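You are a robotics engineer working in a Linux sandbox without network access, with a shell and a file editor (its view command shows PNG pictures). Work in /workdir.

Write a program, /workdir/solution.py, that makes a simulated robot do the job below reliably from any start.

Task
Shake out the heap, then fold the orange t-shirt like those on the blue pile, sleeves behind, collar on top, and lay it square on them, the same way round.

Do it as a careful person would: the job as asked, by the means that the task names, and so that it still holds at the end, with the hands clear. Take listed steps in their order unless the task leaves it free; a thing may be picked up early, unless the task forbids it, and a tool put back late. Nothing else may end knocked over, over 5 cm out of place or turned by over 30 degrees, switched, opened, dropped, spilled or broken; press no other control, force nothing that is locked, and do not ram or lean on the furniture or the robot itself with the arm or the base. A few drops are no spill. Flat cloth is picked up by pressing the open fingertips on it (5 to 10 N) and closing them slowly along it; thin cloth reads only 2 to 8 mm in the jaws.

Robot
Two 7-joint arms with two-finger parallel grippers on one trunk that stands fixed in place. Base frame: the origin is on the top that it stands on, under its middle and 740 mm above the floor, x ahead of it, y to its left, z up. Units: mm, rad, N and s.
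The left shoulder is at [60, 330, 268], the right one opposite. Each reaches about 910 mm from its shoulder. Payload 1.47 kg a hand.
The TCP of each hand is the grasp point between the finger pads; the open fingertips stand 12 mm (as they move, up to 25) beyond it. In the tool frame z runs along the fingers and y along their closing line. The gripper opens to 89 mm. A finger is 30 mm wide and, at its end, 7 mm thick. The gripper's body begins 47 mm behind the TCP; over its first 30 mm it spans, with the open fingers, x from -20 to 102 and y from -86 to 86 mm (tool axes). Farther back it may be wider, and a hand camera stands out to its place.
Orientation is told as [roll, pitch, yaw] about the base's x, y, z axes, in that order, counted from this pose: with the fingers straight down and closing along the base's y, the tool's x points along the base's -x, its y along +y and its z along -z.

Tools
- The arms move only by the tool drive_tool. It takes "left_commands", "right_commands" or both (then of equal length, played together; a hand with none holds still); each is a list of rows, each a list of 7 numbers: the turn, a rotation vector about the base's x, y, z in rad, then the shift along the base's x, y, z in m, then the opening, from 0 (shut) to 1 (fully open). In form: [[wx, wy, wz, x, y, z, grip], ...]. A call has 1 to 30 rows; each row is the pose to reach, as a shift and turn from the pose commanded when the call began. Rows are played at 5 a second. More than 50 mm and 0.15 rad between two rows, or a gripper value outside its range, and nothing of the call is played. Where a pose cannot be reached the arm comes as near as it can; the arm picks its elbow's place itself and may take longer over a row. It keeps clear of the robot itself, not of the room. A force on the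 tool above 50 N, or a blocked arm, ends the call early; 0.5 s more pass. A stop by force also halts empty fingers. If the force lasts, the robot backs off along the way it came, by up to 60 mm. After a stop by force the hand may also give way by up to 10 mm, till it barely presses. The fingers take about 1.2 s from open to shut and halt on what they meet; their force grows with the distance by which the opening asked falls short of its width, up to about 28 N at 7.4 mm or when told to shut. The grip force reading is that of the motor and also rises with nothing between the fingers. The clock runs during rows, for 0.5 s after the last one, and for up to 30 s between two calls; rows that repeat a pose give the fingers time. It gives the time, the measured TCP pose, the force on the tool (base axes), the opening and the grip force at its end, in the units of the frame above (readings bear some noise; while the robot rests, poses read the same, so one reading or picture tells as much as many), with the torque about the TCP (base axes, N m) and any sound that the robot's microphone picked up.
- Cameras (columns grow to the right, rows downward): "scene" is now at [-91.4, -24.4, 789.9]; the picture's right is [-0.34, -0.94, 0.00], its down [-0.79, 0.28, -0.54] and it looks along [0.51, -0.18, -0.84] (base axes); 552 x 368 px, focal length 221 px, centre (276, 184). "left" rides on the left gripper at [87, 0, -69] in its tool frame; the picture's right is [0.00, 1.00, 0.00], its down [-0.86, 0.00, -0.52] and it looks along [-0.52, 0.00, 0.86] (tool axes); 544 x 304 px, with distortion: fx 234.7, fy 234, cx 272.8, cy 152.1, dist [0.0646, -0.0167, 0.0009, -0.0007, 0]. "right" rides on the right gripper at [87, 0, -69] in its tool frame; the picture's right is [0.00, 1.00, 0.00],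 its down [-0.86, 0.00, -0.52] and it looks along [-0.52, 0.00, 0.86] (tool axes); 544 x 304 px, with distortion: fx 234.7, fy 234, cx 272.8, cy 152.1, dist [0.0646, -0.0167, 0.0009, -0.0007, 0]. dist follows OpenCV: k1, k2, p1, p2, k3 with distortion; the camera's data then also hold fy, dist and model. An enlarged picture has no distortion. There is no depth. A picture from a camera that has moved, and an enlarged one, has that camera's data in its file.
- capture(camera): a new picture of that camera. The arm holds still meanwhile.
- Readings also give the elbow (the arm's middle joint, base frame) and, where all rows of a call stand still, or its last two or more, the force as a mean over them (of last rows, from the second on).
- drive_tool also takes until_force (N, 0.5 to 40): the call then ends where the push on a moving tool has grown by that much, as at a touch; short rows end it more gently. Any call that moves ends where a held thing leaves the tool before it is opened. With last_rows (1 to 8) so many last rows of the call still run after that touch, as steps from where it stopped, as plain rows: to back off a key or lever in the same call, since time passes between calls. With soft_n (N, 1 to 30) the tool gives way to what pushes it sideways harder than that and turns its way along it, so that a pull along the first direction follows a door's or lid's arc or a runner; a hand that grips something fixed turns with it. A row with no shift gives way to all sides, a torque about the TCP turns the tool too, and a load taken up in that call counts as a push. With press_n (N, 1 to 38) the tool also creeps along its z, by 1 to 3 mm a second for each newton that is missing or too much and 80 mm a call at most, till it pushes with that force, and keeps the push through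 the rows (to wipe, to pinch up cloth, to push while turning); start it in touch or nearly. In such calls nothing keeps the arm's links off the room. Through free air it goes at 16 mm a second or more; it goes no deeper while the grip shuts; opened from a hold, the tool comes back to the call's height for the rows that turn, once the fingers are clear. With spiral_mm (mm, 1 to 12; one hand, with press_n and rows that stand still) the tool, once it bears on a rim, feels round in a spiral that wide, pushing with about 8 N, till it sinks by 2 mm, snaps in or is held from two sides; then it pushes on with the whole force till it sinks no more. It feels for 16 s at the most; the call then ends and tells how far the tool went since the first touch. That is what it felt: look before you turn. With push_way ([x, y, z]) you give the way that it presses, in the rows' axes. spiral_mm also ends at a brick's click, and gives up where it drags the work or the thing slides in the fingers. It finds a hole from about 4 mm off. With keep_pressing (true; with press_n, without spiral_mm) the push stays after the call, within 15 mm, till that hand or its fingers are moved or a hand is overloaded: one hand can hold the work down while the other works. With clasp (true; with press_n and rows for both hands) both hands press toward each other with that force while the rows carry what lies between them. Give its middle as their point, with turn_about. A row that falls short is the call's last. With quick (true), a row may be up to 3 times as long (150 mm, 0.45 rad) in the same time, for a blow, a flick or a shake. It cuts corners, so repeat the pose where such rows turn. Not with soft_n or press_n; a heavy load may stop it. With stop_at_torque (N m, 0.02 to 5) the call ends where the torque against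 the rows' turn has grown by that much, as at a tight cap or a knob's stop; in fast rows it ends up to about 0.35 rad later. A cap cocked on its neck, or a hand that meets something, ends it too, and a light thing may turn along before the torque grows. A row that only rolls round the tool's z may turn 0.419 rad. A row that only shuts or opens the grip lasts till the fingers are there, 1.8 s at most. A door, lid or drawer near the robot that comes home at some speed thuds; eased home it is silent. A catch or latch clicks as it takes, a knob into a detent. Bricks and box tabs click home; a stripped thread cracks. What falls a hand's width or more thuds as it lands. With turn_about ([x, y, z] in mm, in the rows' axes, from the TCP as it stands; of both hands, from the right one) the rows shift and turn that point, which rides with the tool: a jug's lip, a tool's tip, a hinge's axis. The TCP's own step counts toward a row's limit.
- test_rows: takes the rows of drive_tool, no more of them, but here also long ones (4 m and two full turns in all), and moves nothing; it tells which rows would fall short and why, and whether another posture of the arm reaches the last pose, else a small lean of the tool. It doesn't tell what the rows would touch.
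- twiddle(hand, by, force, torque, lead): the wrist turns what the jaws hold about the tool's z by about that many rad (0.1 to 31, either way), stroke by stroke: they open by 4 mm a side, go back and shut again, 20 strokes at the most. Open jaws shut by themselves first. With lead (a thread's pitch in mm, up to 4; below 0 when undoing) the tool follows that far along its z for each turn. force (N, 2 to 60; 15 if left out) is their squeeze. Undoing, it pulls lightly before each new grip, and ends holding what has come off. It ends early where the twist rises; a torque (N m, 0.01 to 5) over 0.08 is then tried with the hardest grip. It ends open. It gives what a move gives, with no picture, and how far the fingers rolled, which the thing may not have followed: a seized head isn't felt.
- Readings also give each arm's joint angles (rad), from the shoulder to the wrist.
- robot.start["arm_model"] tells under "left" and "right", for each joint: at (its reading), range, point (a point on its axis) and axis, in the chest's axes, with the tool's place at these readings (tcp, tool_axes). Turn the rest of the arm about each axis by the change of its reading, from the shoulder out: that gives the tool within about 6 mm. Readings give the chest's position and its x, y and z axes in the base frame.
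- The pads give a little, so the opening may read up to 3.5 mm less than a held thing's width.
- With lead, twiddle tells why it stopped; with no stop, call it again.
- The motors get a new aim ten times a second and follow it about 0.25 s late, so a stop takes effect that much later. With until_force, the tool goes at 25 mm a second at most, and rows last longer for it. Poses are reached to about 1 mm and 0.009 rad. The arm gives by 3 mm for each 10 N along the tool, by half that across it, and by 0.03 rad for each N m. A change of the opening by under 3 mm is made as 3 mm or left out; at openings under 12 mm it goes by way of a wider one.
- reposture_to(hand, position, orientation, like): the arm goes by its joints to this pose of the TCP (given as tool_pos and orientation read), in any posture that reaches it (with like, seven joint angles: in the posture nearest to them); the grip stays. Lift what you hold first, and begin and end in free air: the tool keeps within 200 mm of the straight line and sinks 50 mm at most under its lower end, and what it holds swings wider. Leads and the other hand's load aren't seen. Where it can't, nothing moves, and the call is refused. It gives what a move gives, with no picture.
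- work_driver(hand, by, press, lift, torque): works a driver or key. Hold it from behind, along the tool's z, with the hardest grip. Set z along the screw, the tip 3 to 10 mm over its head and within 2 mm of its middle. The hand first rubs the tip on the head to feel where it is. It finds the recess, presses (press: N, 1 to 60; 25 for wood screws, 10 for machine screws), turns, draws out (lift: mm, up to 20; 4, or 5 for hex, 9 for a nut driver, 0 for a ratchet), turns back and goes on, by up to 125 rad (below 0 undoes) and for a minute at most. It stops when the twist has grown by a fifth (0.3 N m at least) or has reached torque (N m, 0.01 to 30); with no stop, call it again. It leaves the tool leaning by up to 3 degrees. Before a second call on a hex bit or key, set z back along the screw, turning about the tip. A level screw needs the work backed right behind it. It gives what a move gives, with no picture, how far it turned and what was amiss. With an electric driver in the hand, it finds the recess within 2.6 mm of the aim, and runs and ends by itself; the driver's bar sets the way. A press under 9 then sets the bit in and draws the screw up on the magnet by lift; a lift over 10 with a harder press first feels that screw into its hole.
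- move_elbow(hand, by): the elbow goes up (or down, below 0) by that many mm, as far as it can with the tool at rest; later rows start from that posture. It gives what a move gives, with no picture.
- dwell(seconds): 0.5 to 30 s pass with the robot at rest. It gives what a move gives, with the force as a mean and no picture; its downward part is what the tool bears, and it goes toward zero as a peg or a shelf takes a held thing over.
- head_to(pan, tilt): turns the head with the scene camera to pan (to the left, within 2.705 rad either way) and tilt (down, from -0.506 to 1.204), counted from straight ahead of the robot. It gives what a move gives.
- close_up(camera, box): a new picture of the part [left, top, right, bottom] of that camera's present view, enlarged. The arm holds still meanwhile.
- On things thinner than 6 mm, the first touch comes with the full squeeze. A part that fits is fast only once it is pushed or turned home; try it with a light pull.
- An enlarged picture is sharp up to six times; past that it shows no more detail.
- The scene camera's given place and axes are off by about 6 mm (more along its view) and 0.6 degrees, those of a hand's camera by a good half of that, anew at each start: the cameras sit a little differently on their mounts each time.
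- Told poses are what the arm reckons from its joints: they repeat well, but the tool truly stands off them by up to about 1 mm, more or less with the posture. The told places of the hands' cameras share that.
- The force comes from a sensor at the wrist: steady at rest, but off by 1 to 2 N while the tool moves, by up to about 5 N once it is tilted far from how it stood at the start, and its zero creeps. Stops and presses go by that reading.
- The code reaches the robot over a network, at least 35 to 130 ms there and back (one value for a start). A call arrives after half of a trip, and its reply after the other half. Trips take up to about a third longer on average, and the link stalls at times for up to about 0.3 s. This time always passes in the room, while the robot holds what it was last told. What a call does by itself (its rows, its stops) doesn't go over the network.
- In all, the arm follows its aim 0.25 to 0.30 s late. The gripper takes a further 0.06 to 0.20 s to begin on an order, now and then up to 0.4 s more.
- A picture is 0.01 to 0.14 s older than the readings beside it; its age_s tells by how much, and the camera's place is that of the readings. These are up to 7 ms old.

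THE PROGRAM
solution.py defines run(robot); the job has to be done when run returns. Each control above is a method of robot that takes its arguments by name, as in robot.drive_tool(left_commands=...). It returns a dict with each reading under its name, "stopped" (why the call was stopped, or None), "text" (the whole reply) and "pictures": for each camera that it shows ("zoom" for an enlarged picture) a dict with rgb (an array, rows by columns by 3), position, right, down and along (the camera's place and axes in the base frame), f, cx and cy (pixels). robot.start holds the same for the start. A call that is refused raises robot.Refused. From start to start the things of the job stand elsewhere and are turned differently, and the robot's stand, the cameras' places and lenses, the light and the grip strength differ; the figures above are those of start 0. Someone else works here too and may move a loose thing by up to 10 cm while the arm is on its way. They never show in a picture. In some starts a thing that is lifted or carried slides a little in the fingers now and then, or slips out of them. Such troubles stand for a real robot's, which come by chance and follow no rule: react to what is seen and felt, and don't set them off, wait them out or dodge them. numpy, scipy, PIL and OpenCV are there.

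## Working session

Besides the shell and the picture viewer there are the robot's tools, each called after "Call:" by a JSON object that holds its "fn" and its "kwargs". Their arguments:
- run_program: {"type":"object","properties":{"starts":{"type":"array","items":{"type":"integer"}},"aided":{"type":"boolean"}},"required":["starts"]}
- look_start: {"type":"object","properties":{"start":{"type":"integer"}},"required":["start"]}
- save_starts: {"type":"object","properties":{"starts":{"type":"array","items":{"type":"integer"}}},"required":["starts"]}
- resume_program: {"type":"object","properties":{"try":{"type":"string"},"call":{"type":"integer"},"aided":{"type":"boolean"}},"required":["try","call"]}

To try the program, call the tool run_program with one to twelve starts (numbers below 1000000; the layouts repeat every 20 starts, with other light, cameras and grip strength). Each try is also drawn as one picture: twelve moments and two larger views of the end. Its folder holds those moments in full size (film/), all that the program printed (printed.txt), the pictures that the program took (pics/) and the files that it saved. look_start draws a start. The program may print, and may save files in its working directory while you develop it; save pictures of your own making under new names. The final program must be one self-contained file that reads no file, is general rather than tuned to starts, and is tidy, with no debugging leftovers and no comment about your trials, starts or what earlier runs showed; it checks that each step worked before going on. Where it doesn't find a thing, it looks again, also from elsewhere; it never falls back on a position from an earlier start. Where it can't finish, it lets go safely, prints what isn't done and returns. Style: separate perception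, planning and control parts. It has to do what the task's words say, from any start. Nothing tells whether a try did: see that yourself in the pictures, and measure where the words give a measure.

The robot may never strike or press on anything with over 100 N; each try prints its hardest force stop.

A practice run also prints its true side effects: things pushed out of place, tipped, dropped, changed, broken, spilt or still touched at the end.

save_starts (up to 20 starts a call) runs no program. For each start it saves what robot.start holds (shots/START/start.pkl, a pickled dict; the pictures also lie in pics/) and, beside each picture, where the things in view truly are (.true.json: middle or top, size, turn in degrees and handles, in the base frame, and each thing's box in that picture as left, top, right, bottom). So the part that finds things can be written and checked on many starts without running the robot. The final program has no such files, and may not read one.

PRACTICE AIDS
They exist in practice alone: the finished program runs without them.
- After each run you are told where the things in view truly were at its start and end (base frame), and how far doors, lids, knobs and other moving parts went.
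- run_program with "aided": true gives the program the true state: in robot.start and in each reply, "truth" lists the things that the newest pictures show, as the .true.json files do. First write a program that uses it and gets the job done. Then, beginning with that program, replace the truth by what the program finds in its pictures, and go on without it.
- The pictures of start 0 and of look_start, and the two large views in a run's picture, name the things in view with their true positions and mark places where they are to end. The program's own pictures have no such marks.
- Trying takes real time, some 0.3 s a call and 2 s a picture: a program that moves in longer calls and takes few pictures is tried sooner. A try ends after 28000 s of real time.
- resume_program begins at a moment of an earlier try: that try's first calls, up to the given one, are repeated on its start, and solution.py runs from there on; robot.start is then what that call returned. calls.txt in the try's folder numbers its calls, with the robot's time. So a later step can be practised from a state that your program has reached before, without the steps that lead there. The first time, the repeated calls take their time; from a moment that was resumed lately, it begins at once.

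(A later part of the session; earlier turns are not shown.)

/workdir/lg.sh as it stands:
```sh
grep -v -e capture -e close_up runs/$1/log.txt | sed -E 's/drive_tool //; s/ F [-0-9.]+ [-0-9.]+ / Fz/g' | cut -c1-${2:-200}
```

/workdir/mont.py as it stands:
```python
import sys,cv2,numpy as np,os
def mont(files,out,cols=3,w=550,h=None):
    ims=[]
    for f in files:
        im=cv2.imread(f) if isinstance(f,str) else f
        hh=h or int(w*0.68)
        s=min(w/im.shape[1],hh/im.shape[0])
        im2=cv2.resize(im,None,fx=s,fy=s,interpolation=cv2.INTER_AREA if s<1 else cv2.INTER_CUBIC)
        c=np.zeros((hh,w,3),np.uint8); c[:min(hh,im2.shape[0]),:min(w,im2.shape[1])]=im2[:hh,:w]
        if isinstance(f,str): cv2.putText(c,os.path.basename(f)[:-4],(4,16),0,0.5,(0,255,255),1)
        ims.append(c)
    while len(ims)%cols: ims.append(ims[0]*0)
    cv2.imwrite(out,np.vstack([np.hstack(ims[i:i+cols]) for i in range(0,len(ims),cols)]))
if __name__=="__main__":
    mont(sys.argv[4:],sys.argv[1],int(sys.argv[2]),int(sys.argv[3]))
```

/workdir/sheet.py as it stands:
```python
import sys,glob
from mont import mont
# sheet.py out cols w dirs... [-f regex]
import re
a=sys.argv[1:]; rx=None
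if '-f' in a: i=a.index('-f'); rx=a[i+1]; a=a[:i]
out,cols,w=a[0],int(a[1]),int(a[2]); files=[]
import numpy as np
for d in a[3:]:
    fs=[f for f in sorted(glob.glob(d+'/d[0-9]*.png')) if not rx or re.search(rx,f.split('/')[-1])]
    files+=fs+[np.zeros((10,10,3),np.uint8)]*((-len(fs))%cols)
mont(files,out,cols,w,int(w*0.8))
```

View /workdir/tmp/s112.png

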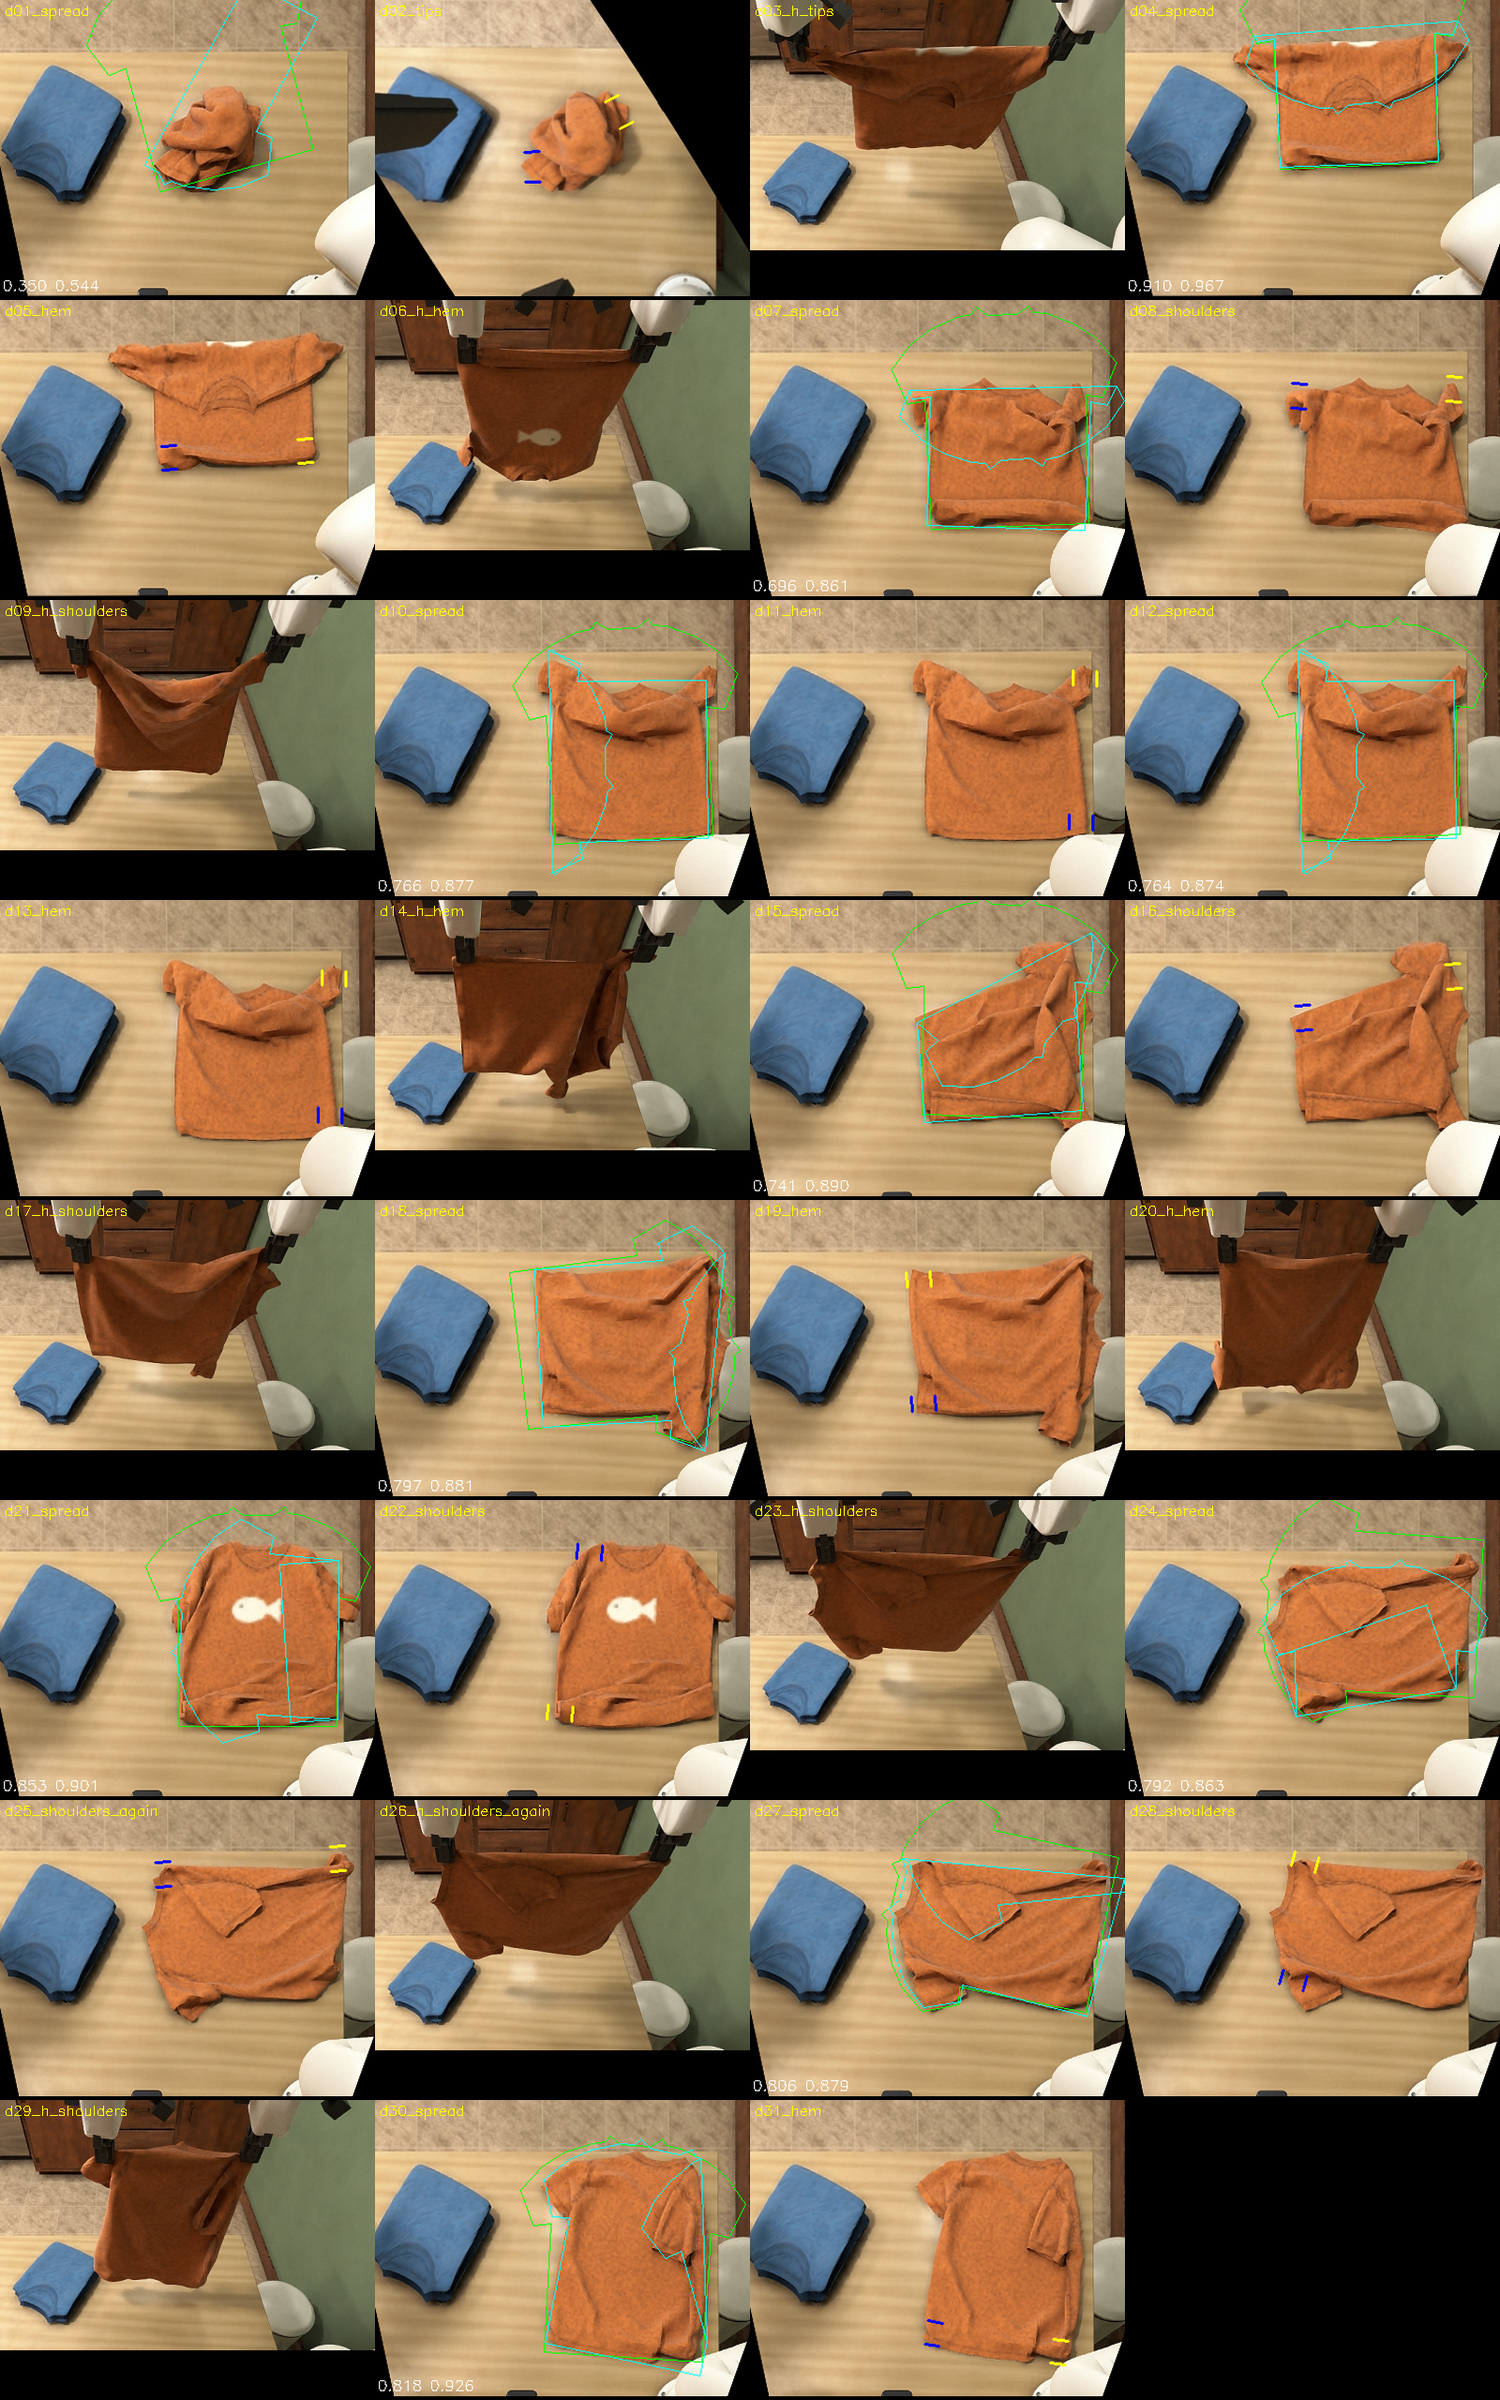

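View /workdir/tmp/s0.png

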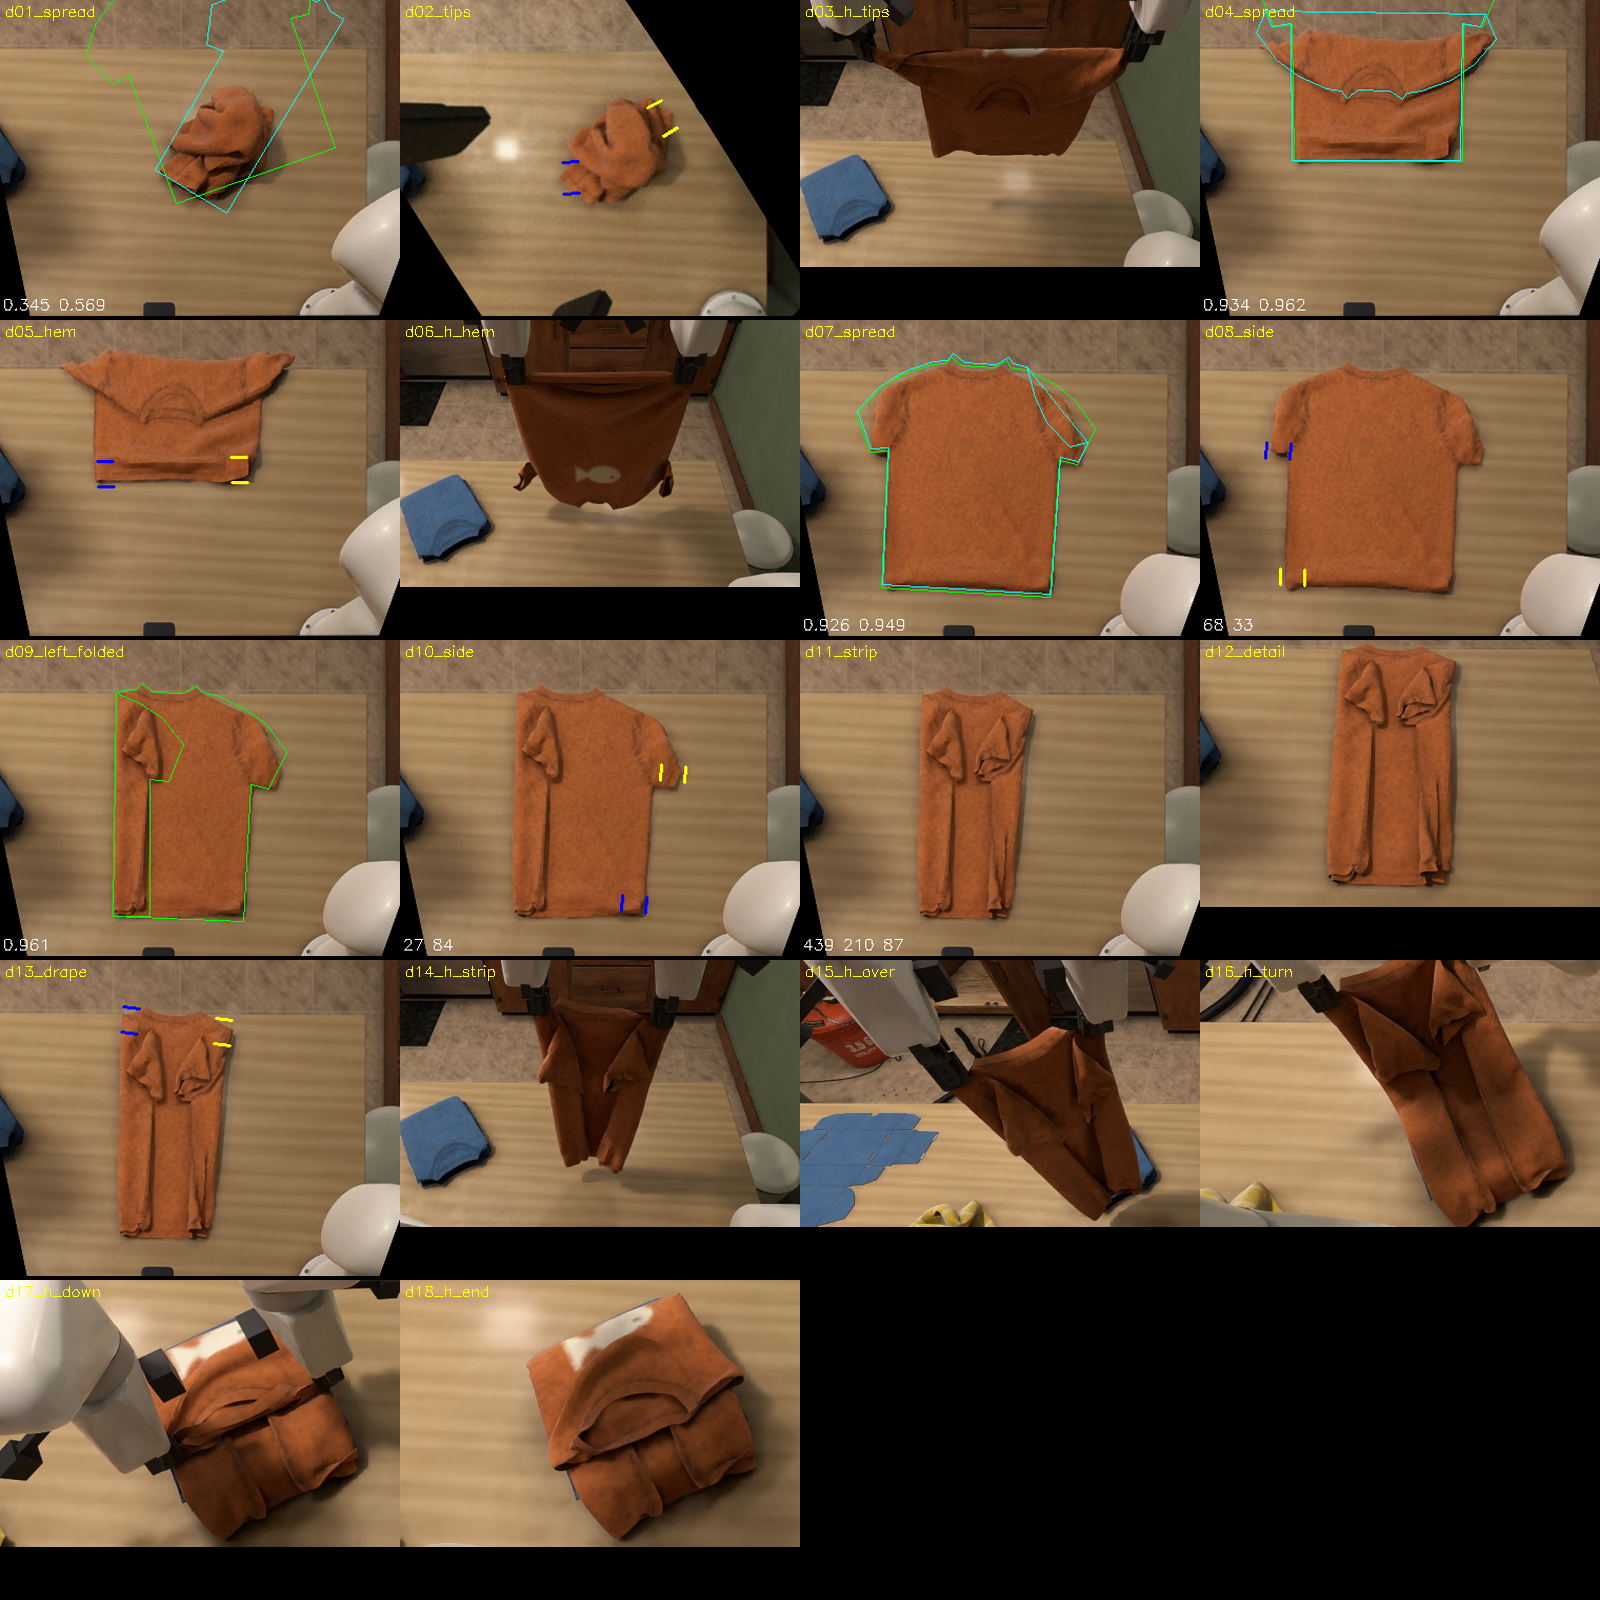

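```bash
cd /workdir && python3 sheet.py tmp/dr.png 3 620 runs/011_start0 runs/011_start43 runs/011_start85 -f 'h_(turn|down|end)' && grep -h -e 'TRUTH \(strip\|over\|turn\|down\|end\)' -e RESULT runs/011_start{0,43,85}/log.txt; ls runs/011_start0/film runs/011_start0/pics | head -80
```

```text
  TRUTH strip [[162, -71, 27], [168, 33, 16], [460, 48, 24], [454, -81, 23]] neck [578.0, -29.0, 2.0] open 0.56 top 34.0 {}
  TRUTH strip [[277, -19, 86], [284, 13, 74], [294, 81, 368], [272, -78, 392]] neck [333.0, -6.0, 474.0] open 0.09 top 477.0 {}
  TRUTH over [[271, 314, 80], [251, 326, 63], [207, 360, 358], [305, 235, 385]] neck [291.0, 329.0, 469.0] open 0.09 top 476.0 {}
  TRUTH turn [[268, 275, 21], [235, 328, 19], [400, 485, 114], [483, 374, 153]] neck [491.0, 463.0, 229.0] open 0.36 top 242.0 {}
  TRUTH down [[268, 275, 21], [235, 328, 18], [351, 431, 52], [410, 332, 50]] neck [334.0, 356.0, 72.0] open 0.28 top 86.0 {}
  RESULT [-38.   1.] -6 231 218 0.83
  TRUTH end [[268, 276, 21], [235, 328, 19], [351, 431, 52], [409, 332, 50]] neck [305.0, 338.0, 57.0] open 0.28 top 85.0 {}
  TRUTH strip [[182, -67, 12], [173, 9, 15], [483, 15, 11], [481, -57, 19]] neck [592.0, -2.0, 2.0] open 0.54 top 38.0 {}
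  TRUTH strip [[309, -17, 80], [274, 39, 84], [299, 44, 376], [314, -84, 384]] neck [349.0, -17.0, 475.0] open 0.09 top 487.0 {}
  TRUTH over [[286, 260, 75], [258, 303, 70], [264, 297, 365], [283, 171, 375]] neck [315.0, 235.0, 465.0] open 0.08 top 477.0 {}
  TRUTH turn [[284, 232, 12], [278, 307, 11], [490, 316, 125], [509, 192, 131]] neck [553.0, 261.0, 220.0] open 0.35 top 233.0 {}
  TRUTH down [[284, 232, 12], [278, 307, 11], [414, 300, 60], [405, 187, 50]] neck [370.0, 240.0, 67.0] open 0.28 top 83.0 {}
  RESULT [-25.   5.] -5 204 207 0.88
  TRUTH end [[284, 232, 12], [278, 307, 11], [417, 300, 60], [406, 187, 50]] neck [329.0, 235.0, 57.0] open 0.28 top 82.0 {}
  TRUTH strip [[159, -37, 18], [164, 13, 12], [451, -42, 14], [468, -114, 10]] neck [578.0, -42.0, 2.0] open 0.51 top 32.0 {}
  TRUTH strip [[240, -58, 83], [304, -15, 73], [294, -28, 349], [322, -91, 378]] neck [335.0, -23.0, 470.0] open 0.09 top 482.0 {}
  TRUTH over [[162, 422, 87], [245, 420, 63], [219, 429, 337], [230, 367, 375]] neck [260.0, 421.0, 466.0] open 0.1 top 490.0 {}
  TRUTH turn [[219, 388, 15], [236, 446, 27], [446, 371, 94], [457, 307, 125]] neck [495.0, 362.0, 218.0] open 0.32 top 233.0 {}
  TRUTH down [[221, 386, 14], [236, 446, 26], [405, 382, 57], [361, 319, 68]] neck [316.0, 406.0, 65.0] open 0.26 top 89.0 {}
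  RESULT [-23.   2.] 4 216 188 0.84
  TRUTH end [[222, 387, 12], [236, 446, 27], [407, 381, 55], [362, 319, 66]] neck [294.0, 415.0, 71.0] open 0.26 top 90.0 {}
runs/011_start0/film:
00_0s.png
01_4s.png
02_26s.png
03_37s.png
04_52s.png
05_64s.png
06_84s.png
07_96s.png
08_111s.png
09_118s.png
10_147s.png
11_156s.png

runs/011_start0/pics:
000_left.json
000_left.png
000_right.json
000_right.png
000_scene.json
000_scene.png
003_scene.json
003_scene.png
004_zoom.json
004_zoom.png
005_scene.json
005_scene.png
007_left.json
007_left.png
009_left.json
009_left.png
012_zoom.json
012_zoom.png
014_right.json
014_right.png
017_left.json
017_left.png
018_right.json
018_right.png
029_zoom.json
029_zoom.png
034_zoom.json
034_zoom.png
038_left.json
038_left.png
039_right.json
039_right.png
048_zoom.json
048_zoom.png
053_zoom.json
053_zoom.png
056_left.json
056_left.png
057_right.json
057_right.png
065_zoom.json
065_zoom.png
067_left.json
067_left.png
068_right.json
068_right.png
077_zoom.json
077_zoom.png
078_zoom.json
078_zoom.png
079_scene.json
079_scene.png
081_left.json
081_left.png
083_left.json
083_left.png
087_left.json
087_left.png
088_right.json
088_right.png
093_zoom.json
093_zoom.png
096_zoom.json
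096_zoom.png
098_zoom.json
```

View /workdir/tmp/dr.png

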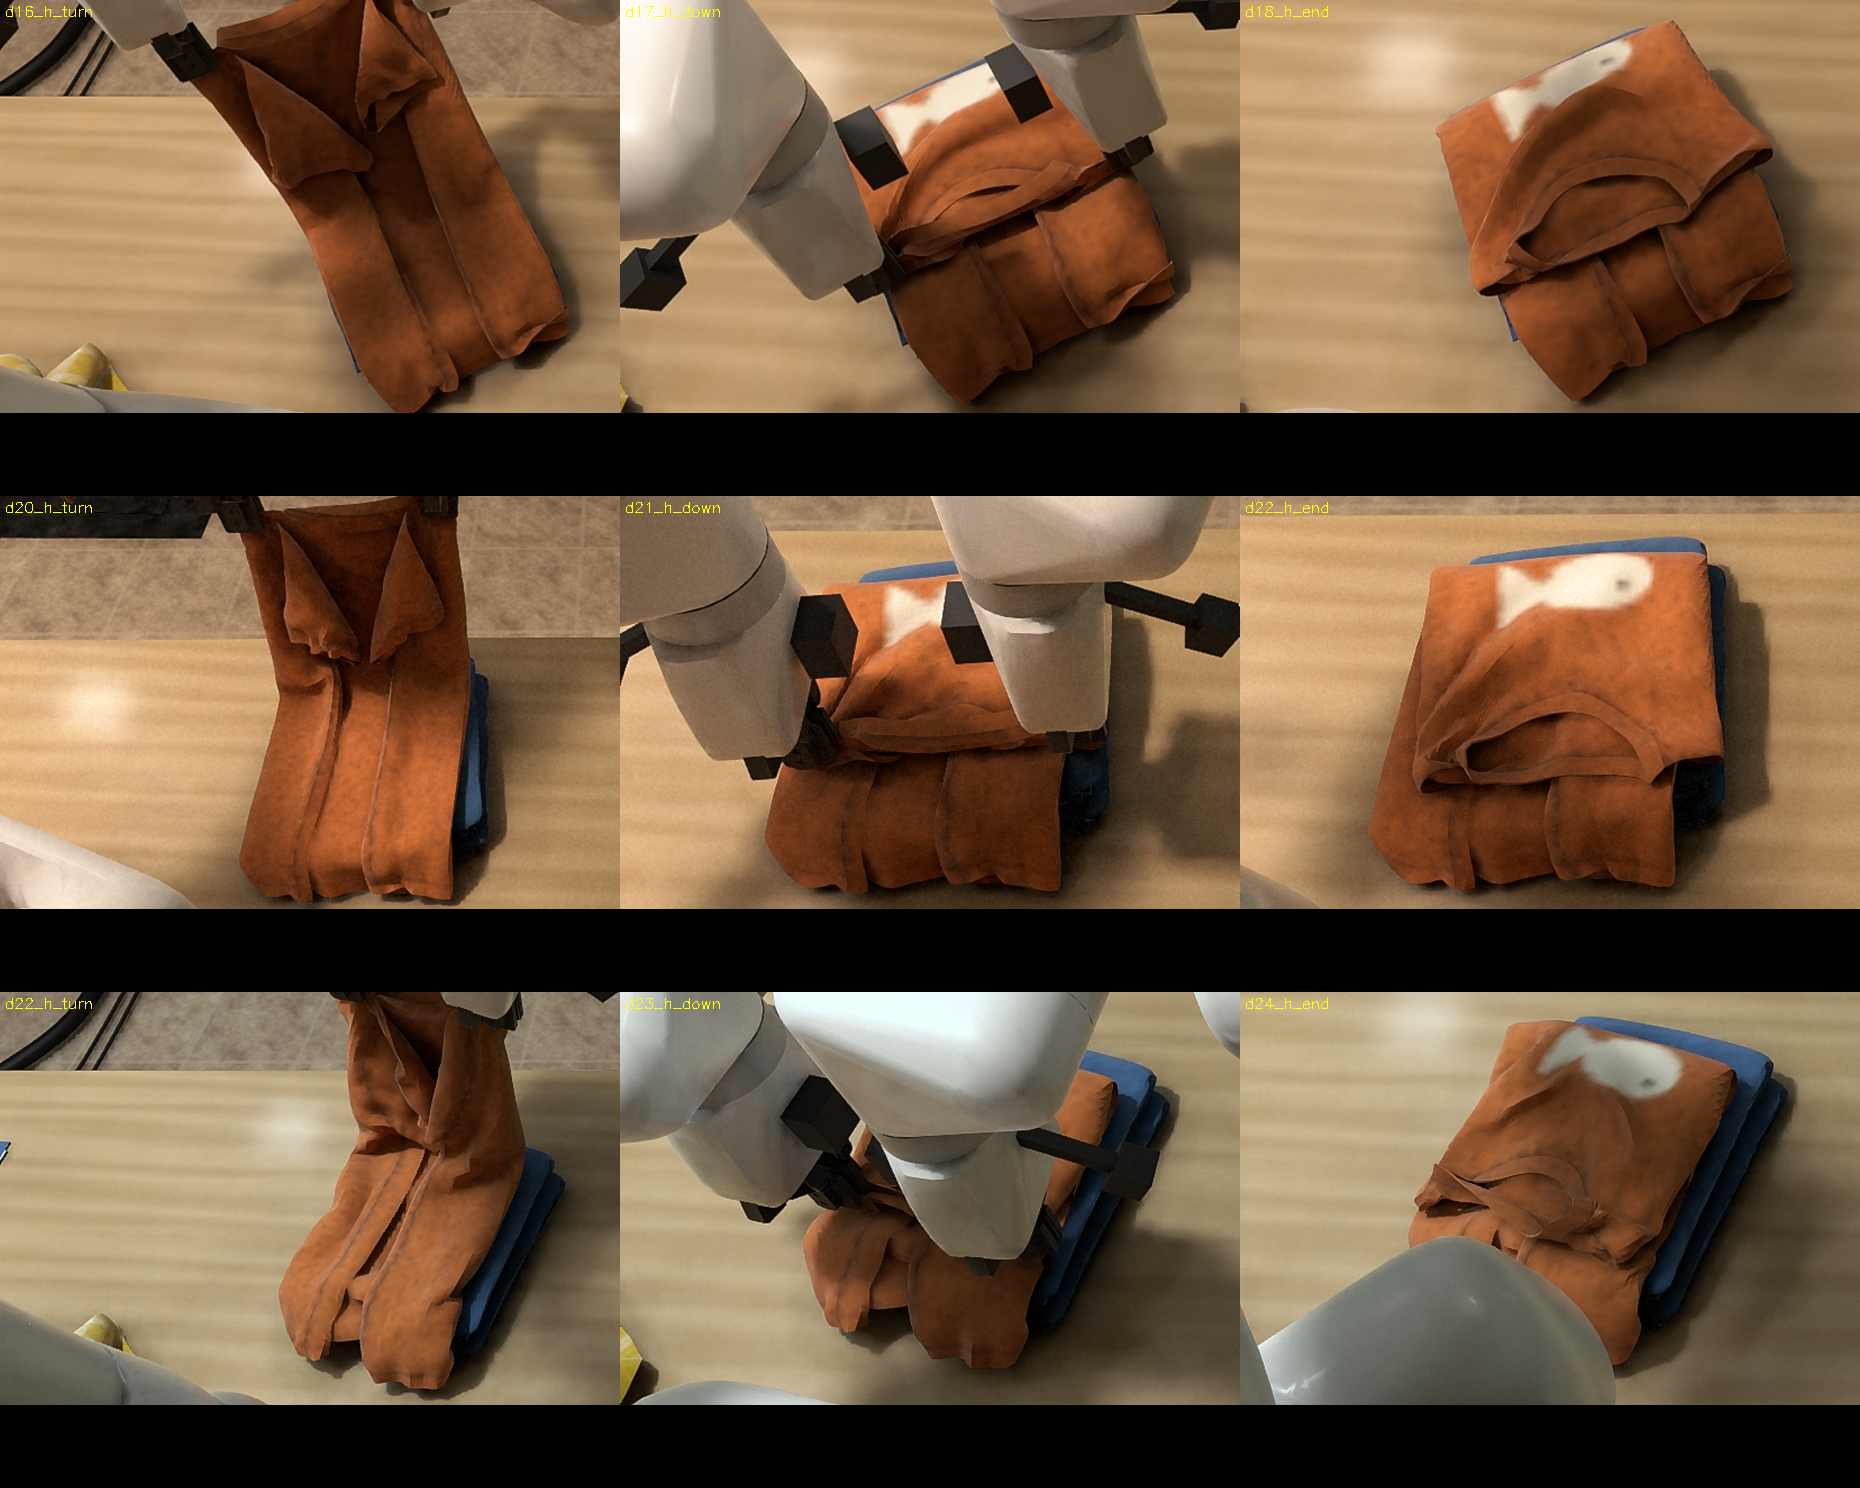

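```bash
cd /workdir && python3 sheet.py tmp/dr.png 4 480 runs/011_start0 runs/011_start43 runs/011_start85 -f '(detail|drape|h_strip|h_over)' && sh lg.sh 011_start43 190 | tail -32
```

```text
[84] t=145.5 real=2  |l 405 193 304 Fz0.3 w88.7 q -0.7 -0.7 1.0 2.1 0.2 1.4 1.5 |r 377 -482 298 Fz0.1 w36.0 q -0.3 -0.4 -0.1 2.2 -0.1 1.3 -0.4
[86] t=146.9 real=1  |l 426 278 322 Fz0.3 w88.7 q -0.7 -0.5 0.7 2.1 0.2 1.4 1.3 |r 377 -482 298 Fz-0.1 w36.0 q -0.3 -0.4 -0.1 2.2 -0.1 1.3 -0.4
  pile [418. 252.] 96 180 215 41
  SHOW 17 drape  print 0.0
[88] t=149.4 real=3  |l 570 81 130 Fz0.2 w42.0 q -0.3 0.6 1.0 1.7 -0.6 1.1 2.4 |r 572 -87 131 Fz-0.1 w42.0 q 0.1 0.5 0.4 1.8 -0.2 1.0 2.1
  shift left [-4.  2.] 0.02
  shift right [6. 4.] 0.012
  edges (582.0, -426.0) [ 1.723 -1.163  0.495 -0.002 -0.005 -0.012]
[91] t=151.1 real=4  |l 566 84 33 Fz0.6 w41.5 q -0.2 0.8 0.8 1.8 -0.7 0.9 2.5 |r 578 -84 33 Fz0.3 w42.0 q 0.1 0.6 0.4 1.8 -0.3 0.8 2.2
[92] t=158.9 real=66  |l 566 81 29 Fz7.0 w4.1 q -0.2 0.8 0.8 1.8 -0.7 0.9 2.5 |r 579 -83 29 Fz6.4 w2.9 q 0.1 0.6 0.4 1.8 -0.3 0.8 2.2
[93] t=163.0 real=30  |l 332 74 493 Fz-0.1 w3.5 q -1.3 0.3 2.3 1.5 -0.2 1.9 2.6 |r 343 -94 493 Fz-0.4 w2.3 q 0.1 -0.2 0.5 1.5 0.1 1.9 2.1
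  TRUTH strip [[309, -17, 80], [274, 39, 84], [299, 44, 376], [314, -84, 384]] neck [349.0, -17.0, 475.0] open 0.09 top 487.0 {}
[95] t=166.2 real=19  |l 295 324 483 Fz0.0 w3.5 q -1.6 1.0 2.6 1.8 -0.5 2.2 2.5 |r 311 157 482 Fz-0.5 w2.3 q 0.5 0.3 0.8 1.0 -0.3 1.7 2.7
  TRUTH over [[286, 260, 75], [258, 303, 70], [264, 297, 365], [283, 171, 375]] neck [315.0, 235.0, 465.0] open 0.08 top 477.0 {}
[97] t=170.2 real=30  |l 533 350 239 Fz0.1 w3.5 q -1.3 1.1 1.9 1.9 -1.1 1.7 2.3 |r 548 182 238 Fz-0.6 w2.3 q 0.5 0.8 0.6 1.0 -0.5 1.3 2.5
  TRUTH turn [[284, 232, 12], [278, 307, 11], [490, 316, 125], [509, 192, 131]] neck [553.0, 261.0, 220.0] open 0.35 top 233.0 {}
  PILE [419.0, 251.0, 31.0] 96.0
[99] t=173.1 real=27  |l 350 329 84 Fz2.3 w4.1 q -1.8 1.4 1.8 2.7 -1.3 1.5 2.6 |r 366 162 82 Fz0.5 w2.3 q 0.4 0.7 0.7 1.7 -0.5 1.0 2.8
  TRUTH down [[284, 232, 12], [278, 307, 11], [414, 300, 60], [405, 187, 50]] neck [370.0, 240.0, 67.0] open 0.28 top 83.0 {}
  PILE [419.0, 251.0, 31.0] 96.0
[101] t=175.2 real=21  |l 331 328 183 Fz0.1 w36.0 q -1.8 1.4 2.2 2.6 -0.9 1.7 2.6 |r 348 160 182 Fz-0.8 w36.0 q 0.4 0.5 0.8 1.7 -0.4 1.1 2.8
[102] t=176.6 real=3  |l 364 271 244 Fz0.2 w62.9 q -1.5 1.1 2.3 2.4 -0.9 1.7 2.6 |r 348 160 182 Fz-0.1 w36.0 q 0.4 0.5 0.8 1.7 -0.4 1.1 2.8
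  TROUBLE a hand fell short by 117 mm
[103] t=177.8 real=2  |l 364 271 244 Fz0.5 w44.7 q -1.6 1.2 2.2 2.4 -0.8 1.7 2.5 |r 348 160 182 Fz0.0 w45.2 q 0.4 0.5 0.8 1.7 -0.4 1.1 2.8
[104] t=179.8 real=3  |l 381 481 300 Fz0.4 w44.7 q -1.8 1.4 2.3 2.1 -1.0 2.0 2.0 |r 380 -480 300 Fz0.1 w45.2 q -0.3 -0.4 -0.1 2.2 -0.0 1.3 1.1
[105] reposture_to t=182.9 real=4  |l 381 480 301 Fz0.3 w44.7 q -0.8 -0.4 0.3 2.2 0.1 1.3 1.0 |r 380 -481 300 Fz-0.2 w45.2 q -0.3 -0.4 -0.1 2.2 -0.0 1.3 1.1
[106] t=184.6 real=3  |l 406 197 324 Fz0.4 w88.7 q -0.6 -0.6 0.9 2.1 0.1 1.4 1.6 |r 380 -481 300 Fz-0.2 w45.2 q -0.3 -0.4 -0.1 2.2 -0.0 1.3 1.1
  RESULT [-25.   5.] -5 204 207 0.88
[108] t=186.9 real=3  |l 381 480 300 Fz0.3 w88.7 q -0.7 -0.4 0.2 2.2 0.1 1.3 0.8 |r 380 -480 300 Fz-0.1 w45.2 q -0.3 -0.4 -0.1 2.3 -0.0 1.3 1.1
  TRUTH end [[284, 232, 12], [278, 307, 11], [417, 300, 60], [406, 187, 50]] neck [329.0, 235.0, 57.0] open 0.28 top 82.0 {}
  PILE [419.0, 251.0, 31.0] 96.0
wall 20:14:32
```

View /workdir/tmp/dr.png

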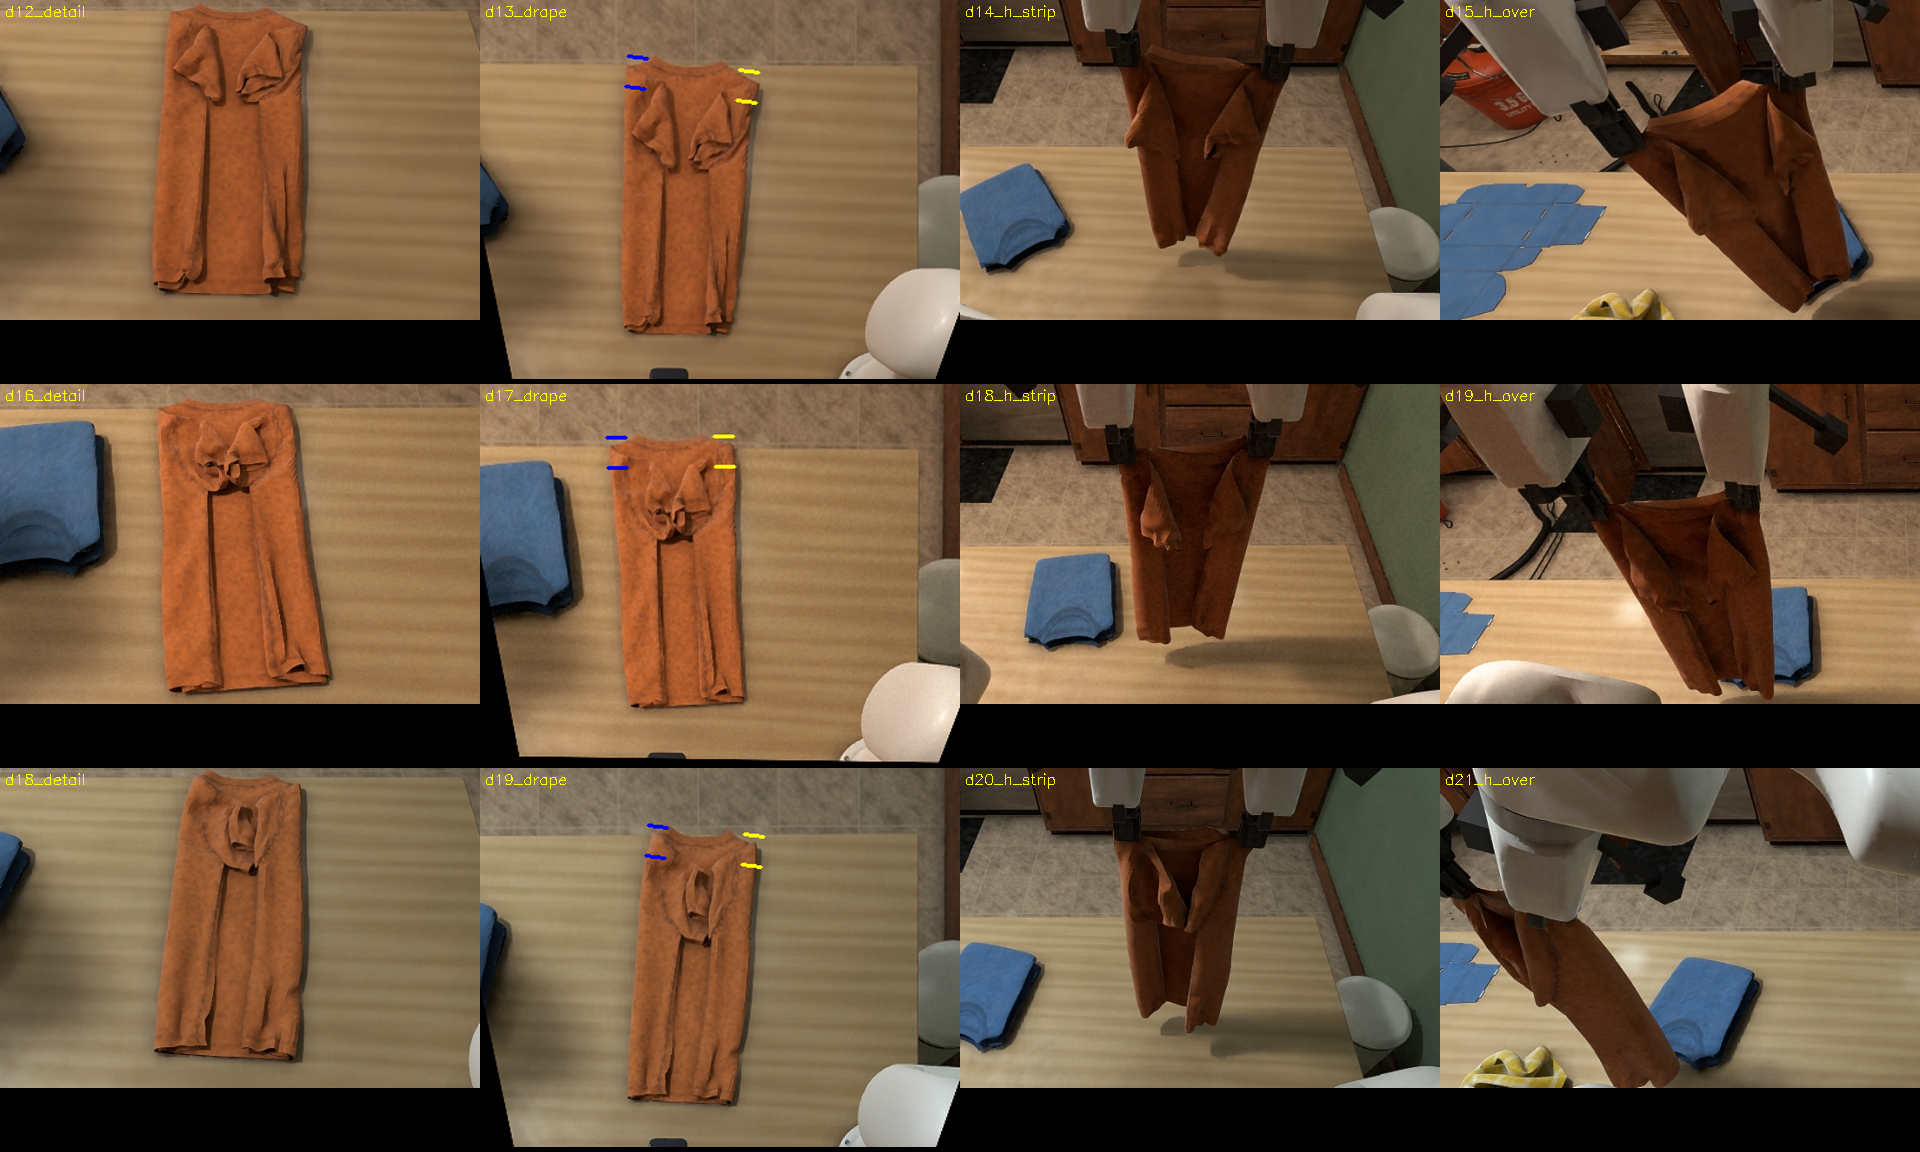

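```bash
cd /workdir && python3 sheet.py tmp/dr.png 5 384 runs/011_start22 runs/011_start66 runs/011_start43 runs/011_start85 -f '(side|left_f|strip|detail)' ; for s in 0 22 43 66 85; do head -1 runs/011_start$s/log.txt; done; python3 mont.py tmp/d2.png 3 640 runs/011_start66/d*detail.png runs/011_start22/d*detail.png; ls runs/011_start66 runs/011_start22
```

```text
wall 19:53:34 {'end': 'B', 'short': 0, 'inset': 10}
wall 19:53:34 {'end': 'A', 'short': 0, 'inset': 3}
wall 19:53:33 {'end': 'B', 'short': 0.45, 'inset': 10}
wall 19:53:34 {'end': 'A', 'short': 0.45, 'inset': 3}
wall 19:53:33 {'end': 'B', 'short': 0, 'inset': 3}
runs/011_start22:
calls.txt
d01_spread.png
d02_tips.png
d03_h_tips.png
d04_spread.png
d05_shoulders.png
d06_h_shoulders.png
d07_spread.png
d08_hem.png
d09_h_hem.png
d10_spread.png
d11_side.png
d12_left_folded.png
d13_side.png
d14_strip.png
d15_detail.png
d16_half.png
d17_strip.png
d18_detail.png
d19_half.png
d20_strip.png
d21_detail.png
d22_half.png
d23_strip.png
d24_detail.png
d25_half.png
d26_strip.png
d27_detail.png
d28_half.png
d29_strip.png
d30_detail.png
d31_half.png
film
film.png
log.txt
pics
printed.txt
solution.py

runs/011_start66:
calls.txt
d01_spread.png
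d02_tips.png
d03_h_tips.png
d04_spread.png
d05_hem.png
d06_h_hem.png
d07_spread.png
d08_shoulders.png
d09_h_shoulders.png
d10_spread.png
d11_side.png
d12_left_folded.png
d13_side.png
d14_strip.png
d15_detail.png
d16_half.png
film
film.png
log.txt
pics
printed.txt
solution.py
```

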